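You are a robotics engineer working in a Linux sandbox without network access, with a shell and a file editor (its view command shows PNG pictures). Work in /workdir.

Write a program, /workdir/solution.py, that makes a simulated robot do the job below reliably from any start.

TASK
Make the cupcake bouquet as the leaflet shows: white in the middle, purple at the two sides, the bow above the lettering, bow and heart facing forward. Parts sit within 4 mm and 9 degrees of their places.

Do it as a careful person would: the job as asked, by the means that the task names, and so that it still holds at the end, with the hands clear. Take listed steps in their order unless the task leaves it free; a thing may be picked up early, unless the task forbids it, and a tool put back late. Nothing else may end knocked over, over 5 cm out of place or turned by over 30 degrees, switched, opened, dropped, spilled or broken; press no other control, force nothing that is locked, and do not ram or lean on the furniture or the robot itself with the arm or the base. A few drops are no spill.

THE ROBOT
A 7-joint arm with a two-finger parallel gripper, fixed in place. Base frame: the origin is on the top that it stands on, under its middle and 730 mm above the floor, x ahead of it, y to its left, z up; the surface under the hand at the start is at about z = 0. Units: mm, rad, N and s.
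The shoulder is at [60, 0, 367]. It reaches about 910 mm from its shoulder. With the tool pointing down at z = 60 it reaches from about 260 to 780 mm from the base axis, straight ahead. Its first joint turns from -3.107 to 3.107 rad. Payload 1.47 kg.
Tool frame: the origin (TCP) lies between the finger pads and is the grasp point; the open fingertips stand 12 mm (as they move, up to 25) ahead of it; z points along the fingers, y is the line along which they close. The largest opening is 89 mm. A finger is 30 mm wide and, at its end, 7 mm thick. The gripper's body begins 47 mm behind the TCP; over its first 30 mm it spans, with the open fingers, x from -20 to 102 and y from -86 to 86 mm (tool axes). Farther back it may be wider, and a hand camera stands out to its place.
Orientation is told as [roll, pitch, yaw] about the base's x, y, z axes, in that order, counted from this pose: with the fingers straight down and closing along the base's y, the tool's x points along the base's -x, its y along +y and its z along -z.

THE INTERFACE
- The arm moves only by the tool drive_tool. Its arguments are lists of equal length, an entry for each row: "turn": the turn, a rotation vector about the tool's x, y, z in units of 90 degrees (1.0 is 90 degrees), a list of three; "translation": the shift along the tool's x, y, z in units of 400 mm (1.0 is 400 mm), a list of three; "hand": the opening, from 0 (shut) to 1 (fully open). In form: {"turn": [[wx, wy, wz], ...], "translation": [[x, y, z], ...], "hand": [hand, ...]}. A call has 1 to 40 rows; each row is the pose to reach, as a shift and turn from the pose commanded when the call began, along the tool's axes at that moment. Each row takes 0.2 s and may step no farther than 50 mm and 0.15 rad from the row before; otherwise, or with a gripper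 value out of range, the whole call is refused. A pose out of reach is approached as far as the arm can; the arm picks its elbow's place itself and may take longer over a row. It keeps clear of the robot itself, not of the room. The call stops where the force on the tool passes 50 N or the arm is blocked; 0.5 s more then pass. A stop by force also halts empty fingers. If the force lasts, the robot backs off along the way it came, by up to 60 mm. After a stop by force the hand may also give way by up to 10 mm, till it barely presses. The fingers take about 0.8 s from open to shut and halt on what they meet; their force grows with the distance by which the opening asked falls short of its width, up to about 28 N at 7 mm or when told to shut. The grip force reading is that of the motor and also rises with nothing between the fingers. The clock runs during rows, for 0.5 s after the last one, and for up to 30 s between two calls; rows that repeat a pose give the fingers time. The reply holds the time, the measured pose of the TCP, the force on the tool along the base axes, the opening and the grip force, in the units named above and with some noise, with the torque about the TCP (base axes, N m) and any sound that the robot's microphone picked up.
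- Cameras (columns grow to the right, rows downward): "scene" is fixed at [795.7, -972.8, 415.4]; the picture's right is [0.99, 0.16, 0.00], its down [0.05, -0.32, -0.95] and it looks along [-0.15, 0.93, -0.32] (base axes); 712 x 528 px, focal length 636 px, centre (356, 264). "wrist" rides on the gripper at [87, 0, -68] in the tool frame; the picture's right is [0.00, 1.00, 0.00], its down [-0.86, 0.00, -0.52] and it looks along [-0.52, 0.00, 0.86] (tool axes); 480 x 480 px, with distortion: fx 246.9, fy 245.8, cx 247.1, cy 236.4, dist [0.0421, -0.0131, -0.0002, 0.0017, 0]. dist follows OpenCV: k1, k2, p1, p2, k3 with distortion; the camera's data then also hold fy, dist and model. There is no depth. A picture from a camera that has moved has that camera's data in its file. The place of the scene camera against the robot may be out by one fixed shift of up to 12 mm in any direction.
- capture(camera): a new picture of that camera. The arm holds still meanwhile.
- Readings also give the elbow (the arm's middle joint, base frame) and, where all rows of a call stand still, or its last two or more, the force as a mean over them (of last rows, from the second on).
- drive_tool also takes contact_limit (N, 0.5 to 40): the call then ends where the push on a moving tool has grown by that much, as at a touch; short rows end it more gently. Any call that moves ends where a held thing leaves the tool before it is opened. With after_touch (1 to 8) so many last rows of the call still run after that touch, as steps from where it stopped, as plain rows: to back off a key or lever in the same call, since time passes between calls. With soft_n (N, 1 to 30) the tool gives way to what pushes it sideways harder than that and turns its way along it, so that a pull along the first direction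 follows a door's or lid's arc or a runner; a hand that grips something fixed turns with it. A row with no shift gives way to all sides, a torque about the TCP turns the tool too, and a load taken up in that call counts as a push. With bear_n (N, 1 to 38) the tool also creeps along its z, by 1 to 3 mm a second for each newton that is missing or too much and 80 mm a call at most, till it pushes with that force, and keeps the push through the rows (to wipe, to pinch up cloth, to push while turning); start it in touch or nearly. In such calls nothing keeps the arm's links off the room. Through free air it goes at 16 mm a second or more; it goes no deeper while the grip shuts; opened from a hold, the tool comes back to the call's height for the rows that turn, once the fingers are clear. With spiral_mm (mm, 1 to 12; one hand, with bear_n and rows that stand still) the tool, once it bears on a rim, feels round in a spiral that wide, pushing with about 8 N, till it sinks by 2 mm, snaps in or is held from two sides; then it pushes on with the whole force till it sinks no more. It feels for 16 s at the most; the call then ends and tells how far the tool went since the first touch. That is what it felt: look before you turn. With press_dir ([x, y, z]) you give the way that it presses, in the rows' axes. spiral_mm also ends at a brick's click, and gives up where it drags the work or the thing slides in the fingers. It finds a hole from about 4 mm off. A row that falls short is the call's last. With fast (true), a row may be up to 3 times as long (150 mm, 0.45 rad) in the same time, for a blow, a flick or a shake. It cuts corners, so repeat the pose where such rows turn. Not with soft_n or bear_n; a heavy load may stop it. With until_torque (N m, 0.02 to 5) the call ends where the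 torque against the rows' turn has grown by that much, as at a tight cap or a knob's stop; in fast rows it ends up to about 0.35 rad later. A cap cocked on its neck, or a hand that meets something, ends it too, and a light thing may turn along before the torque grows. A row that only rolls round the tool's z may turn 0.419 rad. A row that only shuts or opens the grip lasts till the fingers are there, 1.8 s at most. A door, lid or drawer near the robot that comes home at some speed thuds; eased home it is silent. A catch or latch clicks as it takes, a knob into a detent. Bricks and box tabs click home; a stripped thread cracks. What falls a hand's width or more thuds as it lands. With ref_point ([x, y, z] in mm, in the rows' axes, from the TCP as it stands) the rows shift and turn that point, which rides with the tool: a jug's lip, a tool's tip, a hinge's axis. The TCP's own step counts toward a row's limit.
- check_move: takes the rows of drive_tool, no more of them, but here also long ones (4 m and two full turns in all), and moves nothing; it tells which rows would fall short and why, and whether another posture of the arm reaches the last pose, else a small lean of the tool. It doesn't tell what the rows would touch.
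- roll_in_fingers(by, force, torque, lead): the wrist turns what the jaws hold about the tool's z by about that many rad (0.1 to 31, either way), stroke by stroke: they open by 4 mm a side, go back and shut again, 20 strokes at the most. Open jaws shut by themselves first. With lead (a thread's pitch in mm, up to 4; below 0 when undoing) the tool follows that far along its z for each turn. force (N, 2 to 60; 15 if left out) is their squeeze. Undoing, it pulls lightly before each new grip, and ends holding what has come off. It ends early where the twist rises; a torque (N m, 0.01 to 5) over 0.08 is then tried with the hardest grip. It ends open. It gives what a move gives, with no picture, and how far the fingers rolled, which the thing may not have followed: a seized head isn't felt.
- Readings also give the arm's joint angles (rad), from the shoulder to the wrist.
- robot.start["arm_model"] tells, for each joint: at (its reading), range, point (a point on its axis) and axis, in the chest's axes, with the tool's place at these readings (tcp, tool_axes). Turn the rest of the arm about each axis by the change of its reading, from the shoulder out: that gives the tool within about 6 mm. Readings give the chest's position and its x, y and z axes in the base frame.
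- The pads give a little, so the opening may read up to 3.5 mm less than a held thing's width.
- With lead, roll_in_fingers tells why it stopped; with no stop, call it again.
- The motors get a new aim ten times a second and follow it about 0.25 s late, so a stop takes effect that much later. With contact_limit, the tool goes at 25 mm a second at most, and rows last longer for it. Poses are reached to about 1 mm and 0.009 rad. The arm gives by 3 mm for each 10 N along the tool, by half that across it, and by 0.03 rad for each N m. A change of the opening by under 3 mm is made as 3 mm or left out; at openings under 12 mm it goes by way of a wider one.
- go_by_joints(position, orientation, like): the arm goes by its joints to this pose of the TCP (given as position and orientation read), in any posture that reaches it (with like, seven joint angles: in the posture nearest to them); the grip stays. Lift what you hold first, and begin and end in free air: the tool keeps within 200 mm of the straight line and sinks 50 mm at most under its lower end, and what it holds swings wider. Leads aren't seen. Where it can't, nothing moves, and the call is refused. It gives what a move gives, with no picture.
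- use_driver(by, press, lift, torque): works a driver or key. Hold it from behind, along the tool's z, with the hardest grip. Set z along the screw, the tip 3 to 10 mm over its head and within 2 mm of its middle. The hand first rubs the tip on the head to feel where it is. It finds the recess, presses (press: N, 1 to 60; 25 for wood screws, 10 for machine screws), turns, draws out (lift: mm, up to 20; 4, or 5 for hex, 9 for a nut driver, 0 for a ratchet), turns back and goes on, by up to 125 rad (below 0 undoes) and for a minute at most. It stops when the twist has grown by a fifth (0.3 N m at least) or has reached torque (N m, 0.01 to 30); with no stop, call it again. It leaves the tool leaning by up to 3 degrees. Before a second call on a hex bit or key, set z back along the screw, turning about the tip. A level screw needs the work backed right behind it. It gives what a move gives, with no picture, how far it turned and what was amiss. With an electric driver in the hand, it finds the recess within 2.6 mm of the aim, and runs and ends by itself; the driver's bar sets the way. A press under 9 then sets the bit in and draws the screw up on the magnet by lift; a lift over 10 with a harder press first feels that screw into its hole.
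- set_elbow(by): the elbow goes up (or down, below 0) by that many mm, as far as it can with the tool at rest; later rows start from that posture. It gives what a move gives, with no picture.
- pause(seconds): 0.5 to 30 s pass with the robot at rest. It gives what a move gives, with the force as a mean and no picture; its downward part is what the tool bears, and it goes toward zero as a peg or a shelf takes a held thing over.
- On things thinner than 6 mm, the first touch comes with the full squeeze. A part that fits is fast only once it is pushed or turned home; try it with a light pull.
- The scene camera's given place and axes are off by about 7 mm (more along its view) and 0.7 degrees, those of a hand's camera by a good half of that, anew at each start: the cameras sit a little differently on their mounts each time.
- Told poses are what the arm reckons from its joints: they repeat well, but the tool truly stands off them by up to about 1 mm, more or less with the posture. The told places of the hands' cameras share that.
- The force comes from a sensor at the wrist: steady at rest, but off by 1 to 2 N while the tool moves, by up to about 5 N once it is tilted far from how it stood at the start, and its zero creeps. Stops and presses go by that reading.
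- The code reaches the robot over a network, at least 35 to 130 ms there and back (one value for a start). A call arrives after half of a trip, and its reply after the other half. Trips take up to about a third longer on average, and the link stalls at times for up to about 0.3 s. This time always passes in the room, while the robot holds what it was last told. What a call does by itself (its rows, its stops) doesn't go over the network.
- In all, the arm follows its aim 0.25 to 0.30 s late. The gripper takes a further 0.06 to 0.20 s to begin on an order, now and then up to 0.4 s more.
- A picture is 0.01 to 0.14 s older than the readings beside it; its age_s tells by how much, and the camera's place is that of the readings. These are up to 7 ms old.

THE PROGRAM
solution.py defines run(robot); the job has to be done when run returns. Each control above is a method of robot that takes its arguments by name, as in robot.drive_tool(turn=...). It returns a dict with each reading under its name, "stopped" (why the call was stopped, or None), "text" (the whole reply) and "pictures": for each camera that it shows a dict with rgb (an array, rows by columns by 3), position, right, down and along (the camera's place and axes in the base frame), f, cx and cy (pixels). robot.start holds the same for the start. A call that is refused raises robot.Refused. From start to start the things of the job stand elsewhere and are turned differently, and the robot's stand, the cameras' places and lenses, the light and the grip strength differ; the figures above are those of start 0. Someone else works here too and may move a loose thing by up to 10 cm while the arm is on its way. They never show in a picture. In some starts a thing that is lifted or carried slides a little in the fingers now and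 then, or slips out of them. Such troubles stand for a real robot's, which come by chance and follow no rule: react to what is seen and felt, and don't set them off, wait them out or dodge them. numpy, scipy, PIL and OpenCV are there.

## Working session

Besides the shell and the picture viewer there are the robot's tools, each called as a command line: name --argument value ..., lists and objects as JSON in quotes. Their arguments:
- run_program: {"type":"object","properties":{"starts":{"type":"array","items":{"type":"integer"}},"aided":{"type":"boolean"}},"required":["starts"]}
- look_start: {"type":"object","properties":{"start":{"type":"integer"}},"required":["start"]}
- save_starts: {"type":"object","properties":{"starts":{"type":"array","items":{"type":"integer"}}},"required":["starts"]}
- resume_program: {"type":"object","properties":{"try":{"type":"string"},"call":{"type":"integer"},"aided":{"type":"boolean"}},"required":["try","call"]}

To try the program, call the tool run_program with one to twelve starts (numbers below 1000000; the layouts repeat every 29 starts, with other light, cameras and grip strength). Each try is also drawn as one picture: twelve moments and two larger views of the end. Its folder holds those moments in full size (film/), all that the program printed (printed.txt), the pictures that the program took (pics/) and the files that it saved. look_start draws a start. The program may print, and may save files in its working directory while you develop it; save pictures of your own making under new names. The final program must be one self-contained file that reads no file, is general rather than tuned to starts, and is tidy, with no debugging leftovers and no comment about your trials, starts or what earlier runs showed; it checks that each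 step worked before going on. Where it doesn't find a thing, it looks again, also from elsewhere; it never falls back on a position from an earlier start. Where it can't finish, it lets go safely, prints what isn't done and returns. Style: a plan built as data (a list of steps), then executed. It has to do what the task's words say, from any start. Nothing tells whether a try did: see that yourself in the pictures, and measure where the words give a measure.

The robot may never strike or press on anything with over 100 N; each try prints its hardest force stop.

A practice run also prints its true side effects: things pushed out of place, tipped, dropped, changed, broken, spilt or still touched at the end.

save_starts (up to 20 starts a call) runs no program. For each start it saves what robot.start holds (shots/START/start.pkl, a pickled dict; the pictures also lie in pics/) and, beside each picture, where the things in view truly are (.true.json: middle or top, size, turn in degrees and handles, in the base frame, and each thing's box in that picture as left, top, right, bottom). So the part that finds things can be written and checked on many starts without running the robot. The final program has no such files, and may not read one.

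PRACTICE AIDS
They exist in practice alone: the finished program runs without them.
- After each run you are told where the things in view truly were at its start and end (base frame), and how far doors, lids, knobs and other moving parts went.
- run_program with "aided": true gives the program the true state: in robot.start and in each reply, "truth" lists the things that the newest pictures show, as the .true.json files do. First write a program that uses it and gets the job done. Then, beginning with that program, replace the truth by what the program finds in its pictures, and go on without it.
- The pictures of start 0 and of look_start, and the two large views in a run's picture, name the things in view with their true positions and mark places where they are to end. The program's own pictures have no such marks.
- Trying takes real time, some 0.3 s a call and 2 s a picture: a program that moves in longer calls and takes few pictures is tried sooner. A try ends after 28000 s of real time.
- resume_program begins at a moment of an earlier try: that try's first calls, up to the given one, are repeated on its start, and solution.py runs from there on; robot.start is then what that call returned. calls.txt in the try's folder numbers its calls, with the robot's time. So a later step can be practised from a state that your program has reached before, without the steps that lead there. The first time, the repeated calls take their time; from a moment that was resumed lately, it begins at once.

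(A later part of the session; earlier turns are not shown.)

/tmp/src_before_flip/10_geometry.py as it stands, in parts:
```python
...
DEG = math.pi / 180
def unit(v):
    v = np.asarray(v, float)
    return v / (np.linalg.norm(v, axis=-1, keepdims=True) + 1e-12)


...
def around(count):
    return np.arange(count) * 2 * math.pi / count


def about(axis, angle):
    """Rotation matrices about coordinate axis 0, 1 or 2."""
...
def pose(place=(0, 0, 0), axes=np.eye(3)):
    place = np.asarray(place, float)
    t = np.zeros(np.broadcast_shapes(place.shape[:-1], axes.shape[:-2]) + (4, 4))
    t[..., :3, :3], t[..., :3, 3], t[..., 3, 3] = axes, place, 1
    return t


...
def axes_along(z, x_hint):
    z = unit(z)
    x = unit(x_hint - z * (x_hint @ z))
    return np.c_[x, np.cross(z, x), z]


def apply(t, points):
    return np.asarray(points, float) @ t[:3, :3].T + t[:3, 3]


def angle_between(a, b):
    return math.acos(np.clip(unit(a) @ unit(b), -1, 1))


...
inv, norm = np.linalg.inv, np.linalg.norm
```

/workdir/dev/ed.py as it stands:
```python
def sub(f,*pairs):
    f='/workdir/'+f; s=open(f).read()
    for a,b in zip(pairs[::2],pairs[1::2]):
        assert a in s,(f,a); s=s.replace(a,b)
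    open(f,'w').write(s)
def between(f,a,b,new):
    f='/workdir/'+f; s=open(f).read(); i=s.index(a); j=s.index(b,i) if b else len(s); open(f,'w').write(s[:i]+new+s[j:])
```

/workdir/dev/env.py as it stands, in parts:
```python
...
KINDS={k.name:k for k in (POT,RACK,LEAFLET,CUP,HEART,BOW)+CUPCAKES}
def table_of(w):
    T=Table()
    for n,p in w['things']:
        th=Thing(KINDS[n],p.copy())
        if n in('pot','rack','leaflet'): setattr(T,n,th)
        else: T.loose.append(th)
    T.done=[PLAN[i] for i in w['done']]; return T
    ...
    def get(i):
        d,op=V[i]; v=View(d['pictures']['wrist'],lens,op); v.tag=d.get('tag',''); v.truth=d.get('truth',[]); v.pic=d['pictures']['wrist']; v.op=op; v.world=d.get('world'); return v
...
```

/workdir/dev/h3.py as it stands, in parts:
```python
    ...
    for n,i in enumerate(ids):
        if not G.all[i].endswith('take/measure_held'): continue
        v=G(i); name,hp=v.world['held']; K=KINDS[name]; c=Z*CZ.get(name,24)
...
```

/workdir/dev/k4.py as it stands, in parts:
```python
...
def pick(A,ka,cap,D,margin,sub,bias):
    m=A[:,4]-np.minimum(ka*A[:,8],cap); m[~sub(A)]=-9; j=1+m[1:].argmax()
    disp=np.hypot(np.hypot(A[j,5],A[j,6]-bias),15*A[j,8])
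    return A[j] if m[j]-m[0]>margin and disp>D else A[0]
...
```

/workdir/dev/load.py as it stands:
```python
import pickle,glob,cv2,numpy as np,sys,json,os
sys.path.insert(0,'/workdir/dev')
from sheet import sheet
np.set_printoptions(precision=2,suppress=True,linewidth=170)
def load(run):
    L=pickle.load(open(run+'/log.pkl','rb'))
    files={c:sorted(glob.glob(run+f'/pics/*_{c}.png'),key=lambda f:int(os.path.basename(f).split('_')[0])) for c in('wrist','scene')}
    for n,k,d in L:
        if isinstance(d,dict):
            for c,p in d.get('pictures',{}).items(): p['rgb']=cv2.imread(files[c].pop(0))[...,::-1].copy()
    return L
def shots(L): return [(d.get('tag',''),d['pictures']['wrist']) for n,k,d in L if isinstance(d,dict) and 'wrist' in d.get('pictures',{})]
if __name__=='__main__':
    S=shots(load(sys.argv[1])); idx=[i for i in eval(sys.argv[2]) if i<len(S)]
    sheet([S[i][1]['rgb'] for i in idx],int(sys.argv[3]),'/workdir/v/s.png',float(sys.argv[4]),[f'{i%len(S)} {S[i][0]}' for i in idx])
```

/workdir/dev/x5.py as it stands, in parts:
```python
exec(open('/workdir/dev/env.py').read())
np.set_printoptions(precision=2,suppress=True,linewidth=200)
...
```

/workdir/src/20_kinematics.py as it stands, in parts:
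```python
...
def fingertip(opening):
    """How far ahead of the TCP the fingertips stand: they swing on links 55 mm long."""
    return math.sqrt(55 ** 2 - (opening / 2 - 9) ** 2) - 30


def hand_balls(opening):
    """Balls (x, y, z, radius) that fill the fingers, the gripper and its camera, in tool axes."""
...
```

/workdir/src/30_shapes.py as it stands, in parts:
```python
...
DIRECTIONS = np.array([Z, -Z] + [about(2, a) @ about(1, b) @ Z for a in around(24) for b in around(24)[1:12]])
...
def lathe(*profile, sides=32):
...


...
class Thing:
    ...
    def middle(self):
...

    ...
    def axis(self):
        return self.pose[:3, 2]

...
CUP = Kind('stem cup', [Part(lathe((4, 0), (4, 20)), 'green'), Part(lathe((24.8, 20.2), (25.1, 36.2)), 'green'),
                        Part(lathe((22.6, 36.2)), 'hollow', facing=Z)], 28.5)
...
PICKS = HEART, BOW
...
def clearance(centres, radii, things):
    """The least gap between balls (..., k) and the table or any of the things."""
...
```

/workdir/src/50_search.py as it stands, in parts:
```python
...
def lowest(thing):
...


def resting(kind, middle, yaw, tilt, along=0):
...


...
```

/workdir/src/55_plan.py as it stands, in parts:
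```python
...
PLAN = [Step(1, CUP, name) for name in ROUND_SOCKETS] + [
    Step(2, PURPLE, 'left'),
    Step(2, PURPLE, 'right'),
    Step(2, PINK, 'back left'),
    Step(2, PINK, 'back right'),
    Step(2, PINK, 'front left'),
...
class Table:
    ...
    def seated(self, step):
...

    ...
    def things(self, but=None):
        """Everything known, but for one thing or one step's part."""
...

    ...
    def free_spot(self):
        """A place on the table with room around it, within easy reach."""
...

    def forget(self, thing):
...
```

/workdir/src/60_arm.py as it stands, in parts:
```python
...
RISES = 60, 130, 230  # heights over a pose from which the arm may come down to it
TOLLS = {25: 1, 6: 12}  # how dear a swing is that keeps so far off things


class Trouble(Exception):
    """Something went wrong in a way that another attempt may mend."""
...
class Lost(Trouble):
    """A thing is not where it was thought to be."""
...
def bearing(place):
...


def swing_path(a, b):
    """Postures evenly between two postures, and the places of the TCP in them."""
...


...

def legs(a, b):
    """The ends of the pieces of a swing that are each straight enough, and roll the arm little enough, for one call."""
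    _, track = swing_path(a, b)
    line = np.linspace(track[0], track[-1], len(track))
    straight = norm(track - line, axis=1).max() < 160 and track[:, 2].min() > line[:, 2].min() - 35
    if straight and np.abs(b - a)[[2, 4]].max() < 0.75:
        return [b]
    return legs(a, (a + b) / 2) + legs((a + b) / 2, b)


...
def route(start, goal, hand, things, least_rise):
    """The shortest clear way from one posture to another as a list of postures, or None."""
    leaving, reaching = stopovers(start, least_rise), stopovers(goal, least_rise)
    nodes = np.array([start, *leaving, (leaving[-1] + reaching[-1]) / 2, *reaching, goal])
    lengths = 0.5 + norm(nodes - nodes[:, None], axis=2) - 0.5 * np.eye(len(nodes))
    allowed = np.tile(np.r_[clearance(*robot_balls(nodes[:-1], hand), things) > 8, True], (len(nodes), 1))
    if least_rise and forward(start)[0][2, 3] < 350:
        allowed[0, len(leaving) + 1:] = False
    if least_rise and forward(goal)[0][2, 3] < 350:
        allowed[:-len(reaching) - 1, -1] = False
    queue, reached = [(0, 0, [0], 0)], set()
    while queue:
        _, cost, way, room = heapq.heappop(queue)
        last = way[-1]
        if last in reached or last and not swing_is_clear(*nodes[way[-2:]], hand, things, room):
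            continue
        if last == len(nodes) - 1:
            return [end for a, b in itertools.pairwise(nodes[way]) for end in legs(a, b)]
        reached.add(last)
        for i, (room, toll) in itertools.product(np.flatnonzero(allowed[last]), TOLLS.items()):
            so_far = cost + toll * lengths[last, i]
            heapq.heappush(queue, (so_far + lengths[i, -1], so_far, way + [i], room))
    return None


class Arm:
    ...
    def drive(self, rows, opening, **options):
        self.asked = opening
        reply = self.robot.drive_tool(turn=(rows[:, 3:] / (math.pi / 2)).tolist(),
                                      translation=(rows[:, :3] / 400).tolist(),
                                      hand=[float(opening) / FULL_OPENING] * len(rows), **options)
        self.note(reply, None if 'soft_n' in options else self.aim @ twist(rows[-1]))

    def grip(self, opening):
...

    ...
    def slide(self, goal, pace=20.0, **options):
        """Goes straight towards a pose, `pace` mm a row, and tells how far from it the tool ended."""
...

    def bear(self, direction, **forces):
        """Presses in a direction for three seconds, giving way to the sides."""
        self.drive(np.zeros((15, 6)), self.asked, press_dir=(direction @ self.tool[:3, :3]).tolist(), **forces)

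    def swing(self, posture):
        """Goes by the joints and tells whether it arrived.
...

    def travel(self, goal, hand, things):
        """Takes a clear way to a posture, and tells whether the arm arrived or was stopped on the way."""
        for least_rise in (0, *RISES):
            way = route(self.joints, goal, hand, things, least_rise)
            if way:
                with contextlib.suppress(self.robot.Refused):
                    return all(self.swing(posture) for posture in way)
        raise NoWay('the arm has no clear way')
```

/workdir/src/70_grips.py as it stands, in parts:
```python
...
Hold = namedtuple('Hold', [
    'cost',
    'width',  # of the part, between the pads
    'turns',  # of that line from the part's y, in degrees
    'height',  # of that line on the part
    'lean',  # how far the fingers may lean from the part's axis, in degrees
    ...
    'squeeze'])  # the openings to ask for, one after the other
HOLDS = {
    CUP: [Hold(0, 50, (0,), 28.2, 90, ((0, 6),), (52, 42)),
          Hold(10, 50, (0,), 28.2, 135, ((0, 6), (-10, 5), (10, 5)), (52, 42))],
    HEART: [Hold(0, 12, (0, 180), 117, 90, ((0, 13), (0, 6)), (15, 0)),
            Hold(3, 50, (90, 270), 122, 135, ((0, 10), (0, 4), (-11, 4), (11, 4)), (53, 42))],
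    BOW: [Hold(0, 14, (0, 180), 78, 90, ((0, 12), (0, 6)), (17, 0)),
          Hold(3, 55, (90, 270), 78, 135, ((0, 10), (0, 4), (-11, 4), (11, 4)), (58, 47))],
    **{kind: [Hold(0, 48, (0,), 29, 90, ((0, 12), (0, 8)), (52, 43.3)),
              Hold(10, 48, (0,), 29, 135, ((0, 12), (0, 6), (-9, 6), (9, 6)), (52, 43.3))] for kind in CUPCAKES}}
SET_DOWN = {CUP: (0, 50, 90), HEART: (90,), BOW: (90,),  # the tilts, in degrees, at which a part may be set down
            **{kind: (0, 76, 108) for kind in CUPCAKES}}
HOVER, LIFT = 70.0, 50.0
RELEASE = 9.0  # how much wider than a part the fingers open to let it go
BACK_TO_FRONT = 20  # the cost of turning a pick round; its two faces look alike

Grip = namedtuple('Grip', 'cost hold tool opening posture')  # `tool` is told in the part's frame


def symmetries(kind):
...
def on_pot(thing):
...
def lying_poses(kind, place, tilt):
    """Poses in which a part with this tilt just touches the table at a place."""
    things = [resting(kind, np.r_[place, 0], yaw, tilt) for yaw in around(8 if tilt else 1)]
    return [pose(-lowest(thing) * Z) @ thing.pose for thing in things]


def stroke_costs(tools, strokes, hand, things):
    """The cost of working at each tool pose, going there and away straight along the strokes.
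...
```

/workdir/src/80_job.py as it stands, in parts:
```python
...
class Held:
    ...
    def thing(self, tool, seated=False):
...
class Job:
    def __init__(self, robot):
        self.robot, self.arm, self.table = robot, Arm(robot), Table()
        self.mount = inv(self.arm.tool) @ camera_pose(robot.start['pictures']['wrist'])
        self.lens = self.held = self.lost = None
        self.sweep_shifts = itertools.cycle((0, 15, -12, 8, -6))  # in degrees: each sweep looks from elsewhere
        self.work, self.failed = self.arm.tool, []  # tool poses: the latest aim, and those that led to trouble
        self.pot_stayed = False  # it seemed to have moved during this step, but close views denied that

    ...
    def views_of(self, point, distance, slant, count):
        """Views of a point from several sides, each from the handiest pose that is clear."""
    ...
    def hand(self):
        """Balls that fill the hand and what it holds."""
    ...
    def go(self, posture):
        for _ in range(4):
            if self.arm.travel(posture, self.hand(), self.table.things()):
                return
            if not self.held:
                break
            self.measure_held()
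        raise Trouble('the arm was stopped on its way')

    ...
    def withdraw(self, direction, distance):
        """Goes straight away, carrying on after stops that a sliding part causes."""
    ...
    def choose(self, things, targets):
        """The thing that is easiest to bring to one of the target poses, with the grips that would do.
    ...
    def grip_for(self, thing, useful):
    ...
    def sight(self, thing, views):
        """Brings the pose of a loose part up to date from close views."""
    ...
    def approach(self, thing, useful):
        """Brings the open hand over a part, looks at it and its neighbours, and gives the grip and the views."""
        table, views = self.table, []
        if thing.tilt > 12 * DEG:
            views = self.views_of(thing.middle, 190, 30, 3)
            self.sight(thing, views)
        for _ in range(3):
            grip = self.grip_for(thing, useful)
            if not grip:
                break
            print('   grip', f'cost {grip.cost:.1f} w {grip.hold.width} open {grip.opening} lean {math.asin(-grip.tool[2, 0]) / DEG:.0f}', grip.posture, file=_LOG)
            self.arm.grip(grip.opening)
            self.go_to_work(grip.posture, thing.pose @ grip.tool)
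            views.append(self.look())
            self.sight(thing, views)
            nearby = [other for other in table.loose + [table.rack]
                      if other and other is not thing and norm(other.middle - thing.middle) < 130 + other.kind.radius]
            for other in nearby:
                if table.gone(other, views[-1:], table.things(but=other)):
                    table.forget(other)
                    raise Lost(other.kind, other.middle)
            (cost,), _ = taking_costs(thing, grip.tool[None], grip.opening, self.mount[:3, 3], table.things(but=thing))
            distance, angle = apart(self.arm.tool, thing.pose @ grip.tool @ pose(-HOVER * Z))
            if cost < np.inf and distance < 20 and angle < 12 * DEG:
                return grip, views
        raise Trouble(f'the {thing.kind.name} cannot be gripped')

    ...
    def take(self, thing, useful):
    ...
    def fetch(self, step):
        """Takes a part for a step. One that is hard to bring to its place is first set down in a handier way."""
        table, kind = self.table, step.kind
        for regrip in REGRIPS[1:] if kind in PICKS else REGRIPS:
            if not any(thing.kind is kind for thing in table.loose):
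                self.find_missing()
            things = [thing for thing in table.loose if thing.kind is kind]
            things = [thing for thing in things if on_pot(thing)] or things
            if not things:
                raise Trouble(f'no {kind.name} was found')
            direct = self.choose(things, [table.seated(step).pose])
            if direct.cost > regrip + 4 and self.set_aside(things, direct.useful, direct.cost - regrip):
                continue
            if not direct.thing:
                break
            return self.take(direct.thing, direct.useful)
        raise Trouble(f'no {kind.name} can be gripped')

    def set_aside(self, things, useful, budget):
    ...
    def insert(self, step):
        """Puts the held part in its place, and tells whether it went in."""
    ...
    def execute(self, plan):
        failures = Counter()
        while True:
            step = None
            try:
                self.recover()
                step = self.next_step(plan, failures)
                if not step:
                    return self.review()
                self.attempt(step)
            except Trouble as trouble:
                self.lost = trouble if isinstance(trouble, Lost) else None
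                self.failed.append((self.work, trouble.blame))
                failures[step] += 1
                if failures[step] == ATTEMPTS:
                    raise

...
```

```bash
cd /workdir; cat dev/wrap.py | head -80; cat dev/mkr.py; ls dev | tr '\n' ' '
```

```text
# ======== dev wrapper
import pickle as _pk, time as _time, sys as _sys, traceback as _tb
_LOG=open('dev.txt','w',buffering=1)
np.set_printoptions(precision=2,suppress=True,linewidth=170)
class Rec:
    def __init__(s,r):
        s._r=r; s.Refused=r.Refused; s.start=r.start; s.log=[('start',{},s._strip(r.start))]; s.pics=1
    def _strip(s,d):
        return {k:({c:{a:b for a,b in p.items() if a!='rgb'} for c,p in v.items()} if k=='pictures' else v) for k,v in d.items()}
    def __getattr__(s,n):
        def f(**k):
            tag='/'.join(x.name for x in _tb.extract_stack()[:-1] if x.filename==_tb.extract_stack()[-1].filename and x.name not in('run','_run','g','picture','look','drive','<module>'))
            try: d=getattr(s._r,n)(**k)
            except s.Refused as e:
                s.log.append((n,k,str(e))); print(len(s.log)-1,'REFUSED',tag,str(e)[:200],np.round(k.get('position',0)),np.round(k.get('like',0),2),file=_LOG); raise
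            e=s._strip(d); e['tag']=tag
            J=_JOB[0] if _JOB else None
            if n=='capture' and J:
                s.pics+=1; T=J.table
                e['world']=dict(error=J.lens.error.copy() if J.lens else None,cast=J.lens.cast if J.lens else None,things=[(t.kind.name,t.pose.copy()) for t in [T.pot,T.rack,T.leaflet]+T.loose if t],done=[globals().get("_FULL",PLAN).index(x) for x in T.done],held=(J.held.kind.name,J.held.pose.copy()) if J.held else None)
            s.log.append((n,k,e))
            if d.get('stopped') or d.get('sound'): print(len(s.log)-1,'STOP',tag,d.get('stopped'),d.get('sound'),d.get('force'),file=_LOG)
            return d
        return f
_JOB=[]; _REC=[]
def _fmt(x):
    if isinstance(x,Thing): return f'<{x.kind.name} {x.middle.round(1)} t{angle_between(x.axis,Z)/DEG:.1f}>'
    if isinstance(x,Step): return f'{x.kind.name}@{x.socket}'
    if isinstance(x,Kind): return x.name
    if isinstance(x,(float,np.floating)): return f'{x:.2f}'
    if isinstance(x,(list,tuple)): return '['+' '.join(_fmt(y) for y in x[:8])+']'
    if isinstance(x,np.ndarray): return str(x) if x.size<8 else 'T'+str(x[:3,3].round(1)) if x.shape==(4,4) else 'A'
    if isinstance(x,View): return 'V'
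    return str(x)[:60]
def _trace(cls,name):
    f=getattr(cls,name,None)
    if f is None: return
    def g(s,*a,**k):
        t0=_time.process_time()
        try: r=f(s,*a,**k)
        except Exception as e:
            print(f'c{len(_REC[0].log)-1} p{_REC[0].pics-1}',name,_fmt(a),'RAISED',repr(e),file=_LOG); raise
        print(f'c{len(_REC[0].log)-1} p{_REC[0].pics-1}',name,_fmt(a),'->',_fmt(r),f'({_time.process_time()-t0:.1f}s)',file=_LOG)
        if name=='update': print('    ',_fmt([s.pot,s.rack,s.leaflet]),' '.join(_fmt(t) for t in s.loose),'MISSING' if s.missing(*a[1:]) else '',[k.name for k in s.missing(*a[1:])],file=_LOG)
        return r
    setattr(cls,name,g)
for _n in 'begin attempt approach sight take measure_held insert check_seat put_down find_missing inspect_pot locate_seat review gauge_pick'.split(): _trace(Job,_n)
_trace(Table,'update')
_i0=Job.__init__
def _i(s,r): _i0(s,r); _JOB.append(s)
Job.__init__=_i
_run=run
def run(robot):
    r=Rec(robot); _REC.append(r); t0=_time.time()
    try: _run(r)
    except Exception: _tb.print_exc(file=_LOG); raise
    finally:
        _pk.dump(r.log,open('log.pkl','wb')); print('real',round(_time.time()-t0),'cpu',round(_time.process_time()),'calls',len(r.log),'pics',r.pics,file=_LOG)
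# mkr.py RUN N_DONE [drop spec] : dev build that resumes the run at the look after N_DONE steps; prints the call
import sys,pickle,glob
run,n=sys.argv[1],int(sys.argv[2]); drops=sys.argv[3] if len(sys.argv)>3 else '{}'
L=pickle.load(open(f'/workdir/runs/{run}/log.pkl','rb'))
c=[i for i,(nm,k,d) in enumerate(L) if isinstance(d,dict) and d.get('world') and len(d['world']['done'])==n and d['tag'].endswith('attempt')][0]
w=L[c][2]['world']
snip=f'''
_W=dict(error={w['error'].tolist()},cast={w['cast'].tolist()},things={[(a,b.tolist()) for a,b in w['things']]},done={w['done']})
_DROPS={drops}
_K={{k.name:k for k in (POT,RACK,LEAFLET,CUP,HEART,BOW)+CUPCAKES}}
_ji=Job.__init__
def _jinit(self,robot):
    robot.start=dict(robot.pause(seconds=0.5),pictures=robot.capture(camera='wrist')['pictures']); _ji(self,robot)
Job.__init__=_jinit
def begin(self):
    self.lens=Lens(self.robot.start['pictures']['wrist'],self.mount); self.lens.error=np.array(_W['error']); self.lens.cast=np.array(_W['cast'],np.float32); T=self.table
    for n,p in _W['things']:
        th=Thing(_K[n],np.array(p))
        setattr(T,n,th) if n in('pot','rack','leaflet') else T.loose.append(th)
    T.done=[PLAN[i] for i in _W['done']]; T.ground=[np.array(p) for p in {[b[:2,3].tolist() for a,b in [d['world'] for nm,k,d in L if isinstance(d,dict) and d.get('world') and 'execute' in d['tag']][0]['things'][3:]]}]
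    self.arm.asked=self.arm.opening
Job.begin=begin
def _drop(self,where):
    todo=_DROPS.get(self.held.kind.name,[])
    if todo and todo[0][0]==where:
        _,shift=todo.pop(0); a=self.arm.asked
        self.arm.slide(pose(shift)@self.arm.tool); self.arm.grip(80); self.arm.slide(pose(Z*40)@self.arm.tool); self.arm.grip(a); print('NOTE dev drop',where,file=_LOG); self.measure_held()
_take=Job.take
def take(self,*a):
    _take(self,*a); _drop(self,'lift')
Job.take=take
_ho=Job.hover_over
def hover_over(self,*a):
    r=_ho(self,*a)
    if r is not None: _drop(self,'hover')
    return r
Job.hover_over=hover_over
'''
open('/workdir/solution.py','w').write(''.join(open(f).read() for f in sorted(glob.glob('/workdir/src/*.py')))+snip+open('/workdir/dev/wrap.py').read()); print(c)
b1.py b2.py b3.py b4.py b5.py b6.py base0.py brief.sh build.sh c1.py c2.py c3.py c4.py cam0.py d1.py e1.py e2.py e3.py e4.py e5.py ed.py env.py f1.py f2.py f3.py g1.py g2.py g3.py h1.py h2.py h3.py h4.py h5.py h6.py h7.py h8.py k.py k1.py k2.py k3.py k4.py k5.py k6.py k7.py k8.py kin0.py load.py log.sh m1.py m2.py m3.py mkr.py mkx.py mky.py mkz.sh p1.py p2.py r1.py r2.py r3.py r4.py r5.py rec.py s1.py s2.py s3.py s4.py sheet.py show.sh sum.sh t1.py t2.py tr.py w1.py w2.py w3.py w4.py w5.py w6.py w7.py w8.py world0.py wrap.py x1.py x2.py x3.py x4.py x5.py x6.py x7.py x8.py x_squeeze.py 
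```

```bash
cd /workdir; sed -n '/^def fit/,/^def evidence/p' src/40_vision.py; sed -n '/^def evidence/,/^def lens/p' src/40_vision.py | head -50
```

```text
def fit(thing, views, others, spread, reach, frame=None, calibrate=False):
    """The thing, moved so that its outlines lie on the edges in the views.

    `spread` tells how far it may be off, as a shift and a turn in its own axes or those of `frame`.
    With `calibrate`, the errors of the lens are estimated along with it.
    """
    if not views:
        return thing
    lens = views[0].lens
    pivot = pose(thing.kind.middle, np.eye(3) if frame is None else (inv(thing.pose) @ frame)[:3, :3])
    state, error = np.zeros(15 if calibrate else 6), lens.error
    certainty = np.eye(len(state))

    def placed(x):
        return thing.pose @ pivot @ twist(x[:6] * spread) @ inv(pivot)

    def residuals(x):
        return misses(edges, placed(x), error + lens.doubt @ x[6:] if calibrate else None)

    for _ in range(14):
        edges = [find_edges(view, Thing(thing.kind, placed(state)), others, reach) for view in views]
        miss = residuals(state)
        if len(miss) < 8:
            break
        slopes = np.stack([(residuals(state + 0.01 * step) - miss) * 100 for step in np.eye(len(state))], 1)
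        change, left = np.zeros(len(state)), miss
        for _ in range(5):
            noise = max(0.4, 0.15 * reach, 1.5 * np.median(np.abs(left)))
            weighted = slopes.T / (4 * (noise ** 2 + left ** 2))
            certainty = weighted @ slopes + np.eye(len(state))
            change = -np.linalg.solve(certainty, weighted @ miss + state)
            left = miss + slopes @ change
        state = state + change
        if calibrate:
            lens.error = error + lens.doubt @ state[6:]
        moved = np.abs(left - miss).mean()
        if moved < 0.05 and reach < 2:
            break
        reach *= 0.85 if moved > 1 else 0.5
    if calibrate:
        lens.doubt = lens.doubt @ np.linalg.cholesky(inv(certainty)[6:, 6:])
    return Thing(thing.kind, placed(state))


def coverage(thing, views, others):
    """From 0 to 1, how well a thing's visible surface shows each of its colours, and that surface in mm2."""
    matched, area = Counter(), Counter()
    for view in views:
        pixel = (norm(thing.middle - view.eye) / view.lens.focal[0]) ** 2
        canvas = view.layers(thing, others)
        inner = np.flatnonzero(cv2.erode(canvas, np.ones((3, 3))) > 1)
        labels, pixels = canvas.ravel()[inner], view.rgb.reshape(-1, 3)[inner]
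        for label in np.unique(labels):
            colour = thing.kind.parts[label - 2].colour
            if colour:
                colour = colour.replace('hollow', 'green')
                match = likeness(pixels[labels == label], colour)
                matched[colour] += match.sum() * pixel
                area[colour] += len(match) * pixel
    if not area:
        return 0, 0
    if thing.kind.name in (PINK.name, PURPLE.name):
        matched['golden'] = max(matched['golden'], area['golden'] / 4)  # foil may mirror the grey table instead
    shares = [(matched[colour] + 1) / (area[colour] + 5) for colour in area]
    return np.exp(np.average(np.log(shares), weights=np.sqrt(list(area.values())))), sum(area.values())


def support(thing, views, others):
    """The share of a thing's visible outline that lies on edges in the views."""
    hits = sought = 0
    for view in views:
        edges = find_edges(view, thing, others, 2)
        tolerance = 0.8 * max(1, view.lens.focal[0] / norm(thing.middle - view.eye))
        hits += np.exp(-0.5 * (misses([edges], thing.pose) / tolerance) ** 2).sum()
        sought += len(edges.found)
    return hits / (sought + 3)


def evidence(thing, views, others):
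def evidence(thing, views, others):
    """From 0 to 1, how well the views bear out that the thing is there."""
    return support(thing, views, others) * coverage(thing, views, others)[0]


def lens_from_fingers(pictures, mount):
```

```bash
cd /workdir; cat > dev/y1.py <<'E'
# builds drop cases
exec(open('/workdir/dev/env.py').read())
rng=np.random.default_rng(0); cases=[]; seen=set()
for r in sorted(glob.glob('/workdir/runs/05[3-8]*/log.pkl'))[::-1]:
    s=int(r.split('start')[1].split('/')[0])
    if s%29 in seen: continue
    L=pickle.load(open(r,'rb'))
    W=[(i,d) for i,(n,k,d) in enumerate(L) if isinstance(d,dict) and d.get('world') and d['tag'].endswith('take/measure_held')]
    if len(W)<16: continue
    seen.add(s%29)
    ground=[p[:2,3] for n,p in W[0][1]['world']['things'][3:]]
    for i,d in W:
        T=table_of(d['world']); kind=KINDS[d['world']['held'][0]]
        if not T.rack: continue
        step=[x for x in PLAN if x not in T.done and x.kind is kind][0]
        o=np.array(L[i-1][2]['position'][:2]); e=T.seated(step).middle[:2]
        for rep in range(3 if kind in PICKS else 1):
            for tries in range(200):
                u=0 if rng.random()<.5 else rng.random(); p=o+(e-o)*u+rng.normal(size=2)*(60 if kind in PICKS else 90)
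                if p[0]>850 or p[0]<-80 or p[1]>690 or p[1]<-740: continue
                tilt=90 if kind in PICKS else rng.choice([0,45,45,45,180] if kind is CUP else [0,72,76,76,108,160])
                t=resting(kind,np.r_[p,0],rng.random()*6.28,tilt); t.pose=pose(-lowest(t)*Z)@t.pose
                ok=False
                for z in (0,8.2):
                    at=pose(z*Z)@t.pose
                    P=np.vstack([np.linspace(q.points,q.centre,5).reshape(-1,3) for q in kind.parts])
                    P=apply(pose(0.3*Z)@at,P)
                    if clearance(P,0,T.things())>0.1 and (z==0 or (np.abs(apply(inv(T.rack.pose),t.middle))[:2]<(170,70)).all()): ok=True; break
                if ok: cases.append(dict(start=s,world=d['world'],kind=kind.name,pose=at,step=PLAN.index(step),ground=ground,tilt=int(tilt),z=z)); break
pickle.dump(cases,open('/tmp/cases.pkl','wb')); print(len(seen),len(cases))
E
cat > dev/y2.py <<'E'
exec(open('/workdir/dev/env.py').read())
from multiprocessing import Pool
cases=pickle.load(open('/tmp/cases.pkl','rb'))
def job_of(c):
    T=table_of(c['world']); T.ground=c['ground']; t=Thing(KINDS[c['kind']],c['pose'].copy()); T.loose.append(t)
    J=Job.__new__(Job); J.table=T; J.failed=[]; J.mount=pose((87,0,-68)); return J,T,t
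def f(c):
    J,T,t=job_of(c); d=J.choose([t],[T.seated(PLAN[c['step']]).pose])
    if d.thing: return 'direct'
    for tilt in SET_DOWN[t.kind]:
        rests=lying_poses(t.kind,T.free_spot(),tilt); rests=[at for at in rests if J.grip_for(Thing(t.kind,at),d.useful)] or rests
        if J.choose([t],rests).thing: return 'aside'
    return 'none'
if __name__=='__main__':
    with Pool(2) as P: R=P.map(f,cases,4)
    pickle.dump(R,open('/tmp/res.pkl','wb'))
    C=Counter((c['kind'].split()[-1],c['tilt'],r) for c,r in zip(cases,R))
    for k in sorted({k[:2] for k in C}): print(k,[C[k+(r,)] for r in('direct','aside','none')])
E
python3 dev/y1.py; time timeout 560 python3 dev/y2.py
```

```text
27 564
('bow', 90) [36, 26, 22]
('cup', 0) [41, 0, 0]
('cup', 45) [115, 0, 2]
('cup', 180) [0, 31, 4]
('cupcake', 0) [34, 0, 0]
('cupcake', 72) [31, 0, 2]
('cupcake', 76) [66, 4, 5]
('cupcake', 108) [21, 7, 3]
('cupcake', 160) [0, 32, 1]
('heart', 90) [34, 0, 47]
real	8m11.005s
user	14m27.791s
sys	1m31.809s
```

```bash
cd /workdir; cat > dev/y3.py <<'E'
from y2 import *
R=pickle.load(open('/tmp/res.pkl','rb'))
rows=[]
for i,(c,r) in enumerate(zip(cases,R)):
    if r!='none': continue
    J,T,t=job_of(c); out=unit(t.middle[:2]-(60,0))
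    g=sorted((clearance((t.middle+40*Z)[None],0,[o]) if 0 else min(((apply(inv(o.pose),t.middle)@DIRECTIONS.T-p.support).max()) for p in o.kind.parts if p.facing is None),o.kind.name) for o in T.things(but=t))
    rows.append((c['kind'][-7:],round(norm(t.middle[:2]-(60,0))),f"{i} t{c['tilt']} z{c['z']:.0f} a{angle_between(t.axis[:2],out)/DEG:.0f} {g[0][1][-7:]} {g[0][0]:.0f}"))
for k in ('heart','bow','tem cup','cupcake'): print(k,' | '.join(f'r{r[1]} {r[2]}' for r in sorted(rows) if r[0]==k)); print()
E
cd dev; python3 y3.py
```

```text
heart r204 179 t90 z0 a42 rack 25 | r331 181 t90 z8 a127 rack 6 | r332 520 t90 z8 a94 rack 7 | r341 388 t90 z0 a65 pot 41 | r357 180 t90 z8 a96 rack 6 | r410 159 t90 z0 a102 pot 39 | r415 95 t90 z8 a81 rack 7 | r454 221 t90 z0 a52 pot 34 | r456 434 t90 z0 a134 rack 30 | r462 56 t90 z0 a93 pot 33 | r492 243 t90 z0 a5 rack 27 | r497 386 t90 z0 a117 pot 51 | r567 366 t90 z0 a108 rack 29 | r567 433 t90 z8 a48 rack 6 | r587 408 t90 z8 a14 rack 6 | r638 242 t90 z8 a162 rack 7 | r649 558 t90 z8 a85 rack 7 | r655 118 t90 z8 a155 rack 7 | r661 55 t90 z0 a88 rack 23 | r666 283 t90 z0 a168 rack 80 | r672 116 t90 z8 a124 rack 7 | r678 244 t90 z0 a65 rack 25 | r679 326 t90 z8 a60 rack 7 | r681 499 t90 z8 a20 rack 6 | r700 538 t90 z0 a151 rack 97 | r704 117 t90 z8 a115 rack 7 | r715 262 t90 z8 a165 rack 7 | r716 264 t90 z0 a89 rack 38 | r724 387 t90 z8 a168 rack 7 | r743 345 t90 z0 a103 rack 35 | r747 282 t90 z8 a33 rack 7 | r752 407 t90 z8 a99 rack 6 | r756 346 t90 z0 a115 rack 35 | r790 200 t90 z0 a107 rack 62 | r793 324 t90 z0 a94 rack 35 | r802 160 t90 z8 a124 rack 6 | r813 222 t90 z8 a133 rack 8 | r818 347 t90 z0 a132 rack 96 | r825 368 t90 z0 a64 rack 51 | r828 201 t90 z0 a98 rack 35 | r829 75 t90 z8 a3 rack 7 | r833 539 t90 z0 a162 rack 42 | r834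 15 t90 z0 a116 rack 111 | r838 284 t90 z0 a111 rack 62 | r838 455 t90 z0 a100 rack 33 | r852 16 t90 z0 a108 rack 40 | r861 74 t90 z0 a109 rack 83

bow r266 523 t90 z8 a114 rack 8 | r287 502 t90 z0 a24 pot 56 | r347 142 t90 z8 a63 rack 8 | r413 371 t90 z0 a123 pot 26 | r551 437 t90 z8 a81 rack 7 | r606 78 t90 z0 a14 rack 32 | r627 369 t90 z8 a159 rack 7 | r649 202 t90 z0 a151 rack 34 | r678 100 t90 z8 a76 rack 8 | r683 409 t90 z0 a27 rack 33 | r724 389 t90 z0 a161 rack 33 | r731 224 t90 z0 a161 rack 23 | r750 19 t90 z8 a135 rack 8 | r759 120 t90 z0 a102 rack 24 | r774 478 t90 z8 a173 rack 7 | r784 161 t90 z8 a100 rack 7 | r784 267 t90 z0 a80 rack 129 | r789 411 t90 z0 a66 rack 65 | r793 459 t90 z8 a94 rack 7 | r797 561 t90 z0 a98 rack 37 | r804 39 t90 z0 a104 rack 66 | r812 543 t90 z8 a144 rack 7

tem cup r247 146 t180 z0 a90 cupcake 51 | r305 313 t180 z0 a90 pot 36 | r494 60 t180 z0 a90 pot 28 | r514 273 t45 z0 a19 pot 30 | r687 482 t180 z0 a90 rack 191 | r877 66 t45 z0 a137 rack 50

cupcake r122 87 t108 z0 a113 stand 42 | r133 490 t72 z0 a6 stand 58 | r135 94 t108 z0 a119 stand 61 | r239 447 t76 z0 a102 pot 36 | r264 401 t108 z0 a98 cupcake 23 | r283 150 t76 z0 a94 cupcake 26 | r300 494 t76 z0 a106 pot 83 | r306 193 t160 z0 a48 pot 32 | r319 556 t72 z0 a55 pot 36 | r514 277 t76 z0 a1 rack 31 | r850 131 t76 z0 a125 cupcake 144
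```

```bash
cd /workdir; cat > dev/y4.py <<'E'
exec(open('/workdir/dev/env.py').read())
np.set_printoptions(precision=2,suppress=True,linewidth=200)
for r in sorted(glob.glob('/workdir/runs/0[345]*/log.pkl')):
    L=pickle.load(open(r,'rb')); last={}
    for i,(n,k,d) in enumerate(L):
        if isinstance(d,dict) and d.get('world'):
            for nm,p in d['world']['things']:
                if nm in('heart','bow'):
                    t=Thing(KINDS[nm],p)
                    if t.tilt>1 and (nm not in last or norm(last[nm]-p)>1e-6):
                        last[nm]=p; print(r.split('/')[3],i,d['tag'].split('/')[-1],nm,t.middle,f'tilt {t.tilt/DEG:.1f} roll {math.asin(p[2,0])/DEG:.1f} low {lowest(t):.1f}')
E
python3 dev/y4.py | tail -60
```

```text
040_start27 29 views_of heart [414.38 384.82   7.41] tilt 92.6 roll 6.2 low -1.4
040_start27 36 approach heart [414.6  385.23   6.83] tilt 92.7 roll -1.4 low -0.2
040_start27 39 close_on heart [414.64 385.3    6.82] tilt 92.8 roll -0.7 low -0.0
040_start27 89 views_of bow [206.28 147.93   8.  ] tilt 87.4 roll -0.7 low 1.0
040_start27 98 approach bow [206.4  148.41   7.91] tilt 86.8 roll 0.2 low 0.7
040_start27 101 close_on bow [206.44 148.5    7.54] tilt 87.2 roll 0.4 low 0.6
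041_start27 29 views_of heart [208.62 481.23  24.61] tilt 84.0 roll 83.9 low 0.2
041_start27 36 approach heart [208.83 481.79  24.17] tilt 83.8 roll 83.8 low -0.1
041_start27 39 close_on heart [208.97 481.89  24.07] tilt 83.9 roll 83.9 low -0.2
041_start27 89 views_of bow [481.46  61.7    7.85] tilt 85.7 roll -1.3 low -0.9
041_start27 99 approach bow [481.73  62.19   7.44] tilt 86.8 roll -0.4 low 0.2
041_start27 102 close_on bow [481.75  62.26   7.54] tilt 86.7 roll -0.1 low 0.3
```

```bash
cd /workdir; cat dev/ed.py; cp -r src /tmp/src_058; cat > /tmp/e.py <<'E'
import sys; sys.path.insert(0,'/workdir/dev'); from ed import *
sub('src/70_grips.py',"""            Hold(3, 50, (90, 270), 122, 135, ((0, 10), (0, 4), (-11, 4), (11, 4)), (53, 42))],
""","""            Hold(3, 50, (90, 270), 122, 135, ((0, 10), *PAD_ENDS), (53, 42)),
            *[Hold(25, 5.6, (90, 270), height, 135, PAD_ENDS, (0,)) for height in (74, 45, 15)]],
""")
sub('src/70_grips.py',"""          Hold(3, 55, (90, 270), 78, 135, ((0, 10), (0, 4), (-11, 4), (11, 4)), (58, 47))],
""","""          Hold(3, 55, (90, 270), 78, 135, ((0, 10), *PAD_ENDS), (58, 47)),
          *[Hold(25, 5.6, (90, 270), height, 135, PAD_ENDS, (0,)) for height in (35, 15)]],
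""")
sub('src/70_grips.py',"HOLDS = {\n","PAD_ENDS = [(side, depth) for depth in (4, 1) for side in (0, -11, 11)]\nHOLDS = {\n")
sub('src/70_grips.py',"""    \"\"\"Poses in which a part with this tilt just touches the table at a place.\"\"\"
    things = [resting(kind, np.r_[place, 0], yaw, tilt) for yaw in around(8 if tilt else 1)]
    return [pose(-lowest(thing) * Z) @ thing.pose for thing in things]""","""    \"\"\"Poses in which a part with this tilt is let go at a place: on the table or, a flat pick, just over it.\"\"\"
    things = [resting(kind, np.r_[place, 0], yaw, tilt) for yaw in around(8 if tilt else 1)]
    return [pose((2 * (kind in PICKS) - lowest(thing)) * Z) @ thing.pose for thing in things]""")
E
python3 /tmp/e.py; cat > dev/y5.py <<'E'
from y2 import *
R=pickle.load(open('/tmp/res.pkl','rb'))
def g(i):
    c=cases[i]; J,T,t=job_of(c); t0=time.process_time()
    d=J.choose([t],[T.seated(PLAN[c['step']]).pose]); res='none'; gr=None
    if d.thing: res='direct'; gr=J.grip_for(t,d.useful)
    else:
        rests=lying_poses(t.kind,T.free_spot(),90); rests=[at for at in rests if J.grip_for(Thing(t.kind,at),d.useful)] or rests
        a=J.choose([t],rests)
        if a.thing: res='aside'; gr=J.grip_for(t,a.useful)
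    out=unit(t.middle[:2]-(60,0))
    return c['kind'],res,round(norm(t.middle[:2]-(60,0))),f"{i} z{c['z']:.0f} a{angle_between(t.axis[:2],out)/DEG:.0f}"+(f" h{gr.hold.height} c{gr.cost:.0f}" if gr else f' {time.process_time()-t0:.0f}s')
with Pool(2) as P: O=P.map(g,[i for i,c in enumerate(cases) if c['kind'] in('heart','bow') and R[i]=='none'],1)
for k in sorted({o[:2] for o in O}): print(k,sum(o[:2]==k for o in O),' | '.join(f'r{o[2]} {o[3]}' for o in sorted(O) if o[:2]==k)); print()
E
cd dev; time timeout 570 python3 y5.py
```

```text
def sub(f,*pairs):
    f='/workdir/'+f; s=open(f).read()
    for a,b in zip(pairs[::2],pairs[1::2]):
        assert a in s,(f,a); s=s.replace(a,b)
    open(f,'w').write(s)
def between(f,a,b,new):
    f='/workdir/'+f; s=open(f).read(); i=s.index(a); j=s.index(b,i) if b else len(s); open(f,'w').write(s[:i]+new+s[j:])multiprocessing.pool.RemoteTraceback: 
"""
Traceback (most recent call last):
  File "/workdir/dev/y5.py", line 5, in g
    d=J.choose([t],[T.seated(PLAN[c['step']]).pose]); res='none'; gr=None
  File "/workdir/src/80_job.py", line 252, in choose
    choices = [Choice(grip.cost, thing, useful) for thing in things if (grip := self.grip_for(thing, useful))]
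                                                                                ~~~~~~~~~~~~~^^^^^^^^^^^^^^^
  File "/workdir/src/80_job.py", line 256, in grip_for
    return best_grip(thing, useful, self.mount[:3, 3], self.table.things(but=thing), self.failed)
  File "/workdir/src/70_grips.py", line 146, in best_grip
    if least < hold.cost + 4 or not len(useful(hold)[0]):
                                        ~~~~~~^^^^^^
TypeError: unhashable type: 'list'
"""

The above exception was the direct cause of the following exception:

Traceback (most recent call last):
  File "/workdir/dev/y5.py", line 13, in <module>
    with Pool(2) as P: O=P.map(g,[i for i,c in enumerate(cases) if c['kind'] in('heart','bow') and R[i]=='none'],1)
                         ~~~~~^^^^^^^^^^^^^^^^^^^^^^^^^^^^^^^^^^^^^^^^^^^^^^^^^^^^^^^^^^^^^^^^^^^^^^^^^^^^^^^^^^^^^
TypeError: unhashable type: 'list'

real	0m16.544s
user	0m30.717s
sys	0m1.377s
```

```bash
cd /workdir; cat > /tmp/e.py <<'E'
import sys; sys.path.insert(0,'/workdir/dev'); from ed import *
sub('src/70_grips.py',"PAD_ENDS = [(side, depth) for depth in (4, 1) for side in (0, -11, 11)]\n","PAD_ENDS = (0, 4), (-11, 4), (11, 4), (0, 1.5), (-13, 1.5), (13, 1.5)\n")
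E
python3 /tmp/e.py; cd dev; time timeout 570 python3 y5.py
```

```text
('bow', 'aside') 7 r413 371 z0 a123 h15 c52 | r606 78 z0 a14 h35 c41 | r649 202 z0 a151 h78 c28 | r678 100 z8 a76 h15 c39 | r683 409 z0 a27 h35 c41 | r724 389 z0 a161 h15 c41 | r774 478 z8 a173 h35 c43

('bow', 'direct') 5 r266 523 z8 a114 h35 c70 | r347 142 z8 a63 h78 c50 | r551 437 z8 a81 h35 c63 | r627 369 z8 a159 h35 c70 | r731 224 z0 a161 h78 c57

('bow', 'none') 10 r287 502 z0 a24 2s | r750 19 z8 a135 3s | r759 120 z0 a102 3s | r784 161 z8 a100 3s | r784 267 z0 a80 3s | r789 411 z0 a66 3s | r793 459 z8 a94 3s | r797 561 z0 a98 3s | r804 39 z0 a104 3s | r812 543 z8 a144 3s

('heart', 'aside') 21 r332 520 z8 a94 h122 c25 | r341 388 z0 a65 h15 c53 | r357 180 z8 a96 h122 c25 | r410 159 z0 a102 h15 c41 | r415 95 z8 a81 h15 c39 | r454 221 z0 a52 h15 c47 | r462 56 z0 a93 h15 c40 | r492 243 z0 a5 h74 c41 | r567 433 z8 a48 h15 c37 | r587 408 z8 a14 h122 c36 | r638 242 z8 a162 h45 c42 | r655 118 z8 a155 h45 c39 | r666 283 z0 a168 h122 c26 | r678 244 z0 a65 h15 c41 | r700 538 z0 a151 h122 c25 | r704 117 z8 a115 h45 c39 | r715 262 z8 a165 h15 c49 | r716 264 z0 a89 h122 c30 | r724 387 z8 a168 h45 c43 | r747 282 z8 a33 h15 c42 | r829 75 z8 a3 h15 c53

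('heart', 'direct') 8 r204 179 z0 a42 h122 c37 | r331 181 z8 a127 h74 c56 | r456 434 z0 a134 h74 c72 | r567 366 z0 a108 h74 c53 | r649 558 z8 a85 h74 c69 | r661 55 z0 a88 h74 c67 | r672 116 z8 a124 h122 c27 | r679 326 z8 a60 h74 c69

('heart', 'none') 18 r497 386 z0 a117 4s | r681 499 z8 a20 3s | r743 345 z0 a103 4s | r752 407 z8 a99 4s | r756 346 z0 a115 4s | r790 200 z0 a107 4s | r793 324 z0 a94 5s | r802 160 z8 a124 5s | r813 222 z8 a133 4s | r818 347 z0 a132 4s | r825 368 z0 a64 4s | r828 201 z0 a98 4s | r833 539 z0 a162 4s | r834 15 z0 a116 4s | r838 284 z0 a111 4s | r838 455 z0 a100 4s | r852 16 z0 a108 4s | r861 74 z0 a109 4s

real	1m54.410s
user	3m33.013s
sys	0m9.683s
```

```bash
cd /workdir; cat > /tmp/e.py <<'E'
import sys; sys.path.insert(0,'/workdir/dev'); from ed import *
sub('src/80_job.py',"""            if not direct.thing:
                break
            return self.take(direct.thing, direct.useful)
        raise Trouble(f'no {kind.name} can be gripped')
""","""            if direct.thing:
                return self.take(direct.thing, direct.useful)
            for thing in things:
                self.sight(thing, self.close_views(thing))
                if kind in PICKS and thing.tilt > 70 * DEG and not on_pot(thing):
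                    self.draw_in(thing)
            break
        raise Trouble(f'no {kind.name} can be gripped')

    def draw_in(self, pick):
        \"\"\"Draws a fallen pick towards the robot, if there is room, with the fingertips pressed on its head.\"\"\"
        arm, drag = self.arm, best_drag(pick, self.table.things(but=pick))
        if drag:
            arm.grip(DRAG_OPENING)
            self.go(drag.posture)
            if arm.slide(drag.tool, pace=5, contact_limit=3) < 5:
                arm.bear(-Z, bear_n=3)
                arm.bear(-Z, drag.stroke, bear_n=3)
            self.withdraw(Z, HOVER)
            self.table.forget(pick)
            raise Lost(pick.kind, pick.middle + drag.stroke)
""",
"""            views = self.views_of(thing.middle, 190, 30, 3)
""","""            views = self.close_views(thing)
""",
"""    def begin(self):
""","""    def close_views(self, thing):
        return self.views_of(thing.middle, 190, 30, 3)

    def begin(self):
""",
"""        self.work, self.failed = self.arm.tool, []  # tool poses: the latest aim, and those that led to trouble
""","""        self.work, self.failed = None, []  # tool poses: the latest aim, and those that led to trouble
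""",
"""            step = None
            try:
""","""            step = self.work = None
            try:
""",
"""                self.failed.append((self.work, trouble.blame))
""","""                if self.work is not None:
                    self.failed.append((self.work, trouble.blame))
""",
"if self.arm.travel(posture, self.hand(), self.table.things()):","if self.arm.travel(posture, self.hand(), self.table.things(), GENTLE_LEG if self.held else np.inf):")
sub('src/60_arm.py','''    def bear(self, direction, **forces):
        """Presses in a direction for three seconds, giving way to the sides."""
        self.drive(np.zeros((15, 6)), self.asked, press_dir=(direction @ self.tool[:3, :3]).tolist(), **forces)
''','''    def bear(self, direction, stroke=(0, 0, 0), **forces):
        """Presses in a direction for three seconds, at rest or along a stroke."""
        axes = self.tool[:3, :3]
        rows = np.linspace(0, np.r_[stroke @ axes, 0, 0, 0], 16)[1:]
        self.drive(rows, self.asked, press_dir=(direction @ axes).tolist(), **forces)
''',
"None if 'soft_n' in options else","None if {'soft_n', 'bear_n'} & set(options) else",
'''def legs(a, b):
    """The ends of the pieces of a swing that are each straight enough, and roll the arm little enough, for one call."""
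    _, track = swing_path(a, b)
''','''def legs(a, b, longest):
    """The ends of the pieces of a swing that are each straight enough, and roll the arm little enough, for one call."""
    _, track = swing_path(a, b)
''',
'''    if straight and np.abs(b - a)[[2, 4]].max() < 0.75:
        return [b]
    return legs(a, (a + b) / 2) + legs((a + b) / 2, b)
''','''    if straight and np.abs(b - a)[[2, 4]].max() < 0.75 and norm(np.diff(track, axis=0), axis=1).sum() < longest:
        return [b]
    return legs(a, (a + b) / 2, longest) + legs((a + b) / 2, b, longest)
''',
'''            return [end for a, b in itertools.pairwise(nodes[way]) for end in legs(a, b)]
''','''            return list(itertools.pairwise(nodes[way]))
''',
'''from one posture to another as a list of postures, or None."""''','''from one posture to another as a list of swings, or None."""''',
'''    def travel(self, goal, hand, things):''','''    def travel(self, goal, hand, things, longest_leg):''',
'''all(self.swing(posture) for posture in way)''','''all(self.swing(end) for a, b in way for end in legs(a, b, longest_leg))''',
'''TOLLS = {25: 1, 6: 12}  # how dear a swing is that keeps so far off things
''','''TOLLS = {25: 1, 6: 12}  # how dear a swing is that keeps so far off things
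GENTLE_LEG = 100  # parts are carried in legs this short, on which the arm gathers little speed
''')
sub('src/70_grips.py',"""BACK_TO_FRONT = 20  # the cost of turning a pick round; its two faces look alike
""","""BACK_TO_FRONT = 20  # the cost of turning a pick round; its two faces look alike
DRAG_OPENING = 13.0
""","""# `tool` is told in the part's frame
""","""# `tool` is told in the part's frame
Drag = namedtuple('Drag', 'tool stroke posture')
""")
open('/workdir/src/70_grips.py','a').write('''

def best_drag(pick, others):
    """The way to draw a fallen pick by its head that brings it nearest, with the hand leaning outward; or None."""
    outward = about(2, bearing(pick.middle)) @ X
    tool = pose(pick.middle + 10 * Z, axes_along(outward - Z, outward)) @ pose((15, 0, -fingertip(DRAG_OPENING)))
    strokes = lathe((50, 0), (100, 0), (170, 0), sides=24)
    costs, hovers = stroke_costs(np.array([tool] * len(strokes)), [HOVER * Z, strokes], hand_balls(DRAG_OPENING), others)
    head = apply(pick.pose, np.vstack([part.points for part in pick.kind.parts[1:]])) + 3 * Z
    costs[clearance(head + np.linspace(0, strokes, 16)[1:, :, None], 0, others).min(0) < 0.5] = np.inf
    costs += strokes @ outward
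    i = costs.argmin()
    return Drag(tool, strokes[i], hovers[i]) if costs[i] < 50 else None
''')
E
python3 /tmp/e.py; cat > dev/y6.py <<'E'
from y2 import *
I=[502,19,120,161,267,411,459,561,39,543,386,499,345,407,346,200,324,160,222,347,368,201,539,15,284,455,16,74]
def ok(J,T,t,c):
    d=J.choose([t],[T.seated(PLAN[c['step']]).pose])
    if d.thing: return 'direct'
    rests=lying_poses(t.kind,T.free_spot(),90); rests=[at for at in rests if J.grip_for(Thing(t.kind,at),d.useful)] or rests
    return 'aside' if J.choose([t],rests).thing else None
def g(i):
    c=cases[i]; J,T,t=job_of(c); s=f"{i} {c['kind']} z{c['z']:.0f} r{norm(t.middle[:2]-(60,0)):.0f}"
    for k in range(3):
        d=best_drag(t,T.things(but=t))
        if not d: return s+' NO DRAG'
        t.pose=pose(d.stroke)@t.pose; s+=f" ({norm(d.stroke):.0f})->r{norm(t.middle[:2]-(60,0)):.0f}"
        r=ok(J,T,t,c)
        if r: return s+' '+r
    return s+' FAIL'
with Pool(2) as P: print('\n'.join(P.map(g,I,1)))
E
cd dev; time timeout 570 python3 y6.py
```

```text
502 bow z0 r287 NO DRAG
19 bow z8 r750 (50)->r792 direct
120 bow z0 r759 (170)->r648 direct
161 bow z8 r784 (170)->r793 (170)->r637 direct
267 bow z0 r784 (170)->r657 direct
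411 bow z0 r789 (100)->r697 aside
459 bow z8 r793 (170)->r668 direct
561 bow z0 r797 (170)->r674 direct
39 bow z0 r804 (100)->r704 aside
543 bow z8 r812 (50)->r772 direct
386 heart z0 r497 NO DRAG
499 heart z8 r681 NO DRAG
345 heart z0 r743 (170)->r685 direct
407 heart z8 r752 NO DRAG
346 heart z0 r756 NO DRAG
200 heart z0 r790 (170)->r650 direct
324 heart z0 r793 NO DRAG
160 heart z8 r802 (170)->r656 direct
222 heart z8 r813 NO DRAG
347 heart z0 r818 (170)->r753 direct
368 heart z0 r825 (170)->r735 aside
201 heart z0 r828 NO DRAG
539 heart z0 r833 NO DRAG
15 heart z0 r834 (170)->r803 (170)->r705 direct
284 heart z0 r838 (100)->r790 (100)->r690 direct
455 heart z0 r838 NO DRAG
16 heart z0 r852 NO DRAG
74 heart z0 r861 NO DRAG
real	0m17.053s
user	0m27.626s
sys	0m2.214s
```

```bash
cd /workdir; cat > /tmp/e.py <<'E'
import sys; sys.path.insert(0,'/workdir/dev'); from ed import *
between('src/70_grips.py','def best_drag',None,'''def best_drag(pick, others):
    """The way to draw a fallen pick by its head that brings it nearest, with the hand leaning outward; or None."""
    outward, hand = about(2, bearing(pick.middle)) @ X, hand_balls(DRAG_OPENING)
    head = apply(pick.pose, np.vstack([part.points for part in pick.kind.parts[1:]])) + 3 * Z
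    strokes = lathe((50, 0), (100, 0), (170, 0), sides=24)
    strokes = strokes[clearance(head + np.linspace(0, strokes, 16)[1:, :, None], 0, others).min(0) > 0.5]
    drags = []
    for lean, turned in itertools.product((0.5, 1, 1.5), (0, -0.5, 0.5)):
        axes = axes_along(about(2, turned) @ outward * lean - Z, Z)
        tool = pose(pick.middle + 10 * Z, axes) @ pose((15, 0, -fingertip(DRAG_OPENING)))
        costs, hovers = stroke_costs(np.tile(tool, (len(strokes), 1, 1)), [HOVER * Z, strokes], hand, others)
        drags += [Drag(cost + stroke @ outward, tool, stroke, q) for cost, stroke, q in zip(costs, strokes, hovers)]
    return min((drag for drag in drags if drag.cost < 60), key=lambda drag: drag.cost, default=None)
''')
sub('src/70_grips.py',"'tool stroke posture'","'cost tool stroke posture'")
E
python3 /tmp/e.py; cd dev; time timeout 570 python3 y6.py | grep -c "direct\|aside";  python3 y6.py | grep -v "direct\|aside"; cd ..; python3 dev/mkr.py 058_start150 14 "{'heart':[('lift',(0,-90,0))]}"
```

```text
21
502 bow z0 r287 NO DRAG
386 heart z0 r497 NO DRAG
499 heart z8 r681 NO DRAG
407 heart z8 r752 NO DRAG
222 heart z8 r813 NO DRAG
16 heart z0 r852 NO DRAG
74 heart z0 r861 NO DRAG
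374
real	0m19.912s
user	0m35.516s
sys	0m2.453s
```

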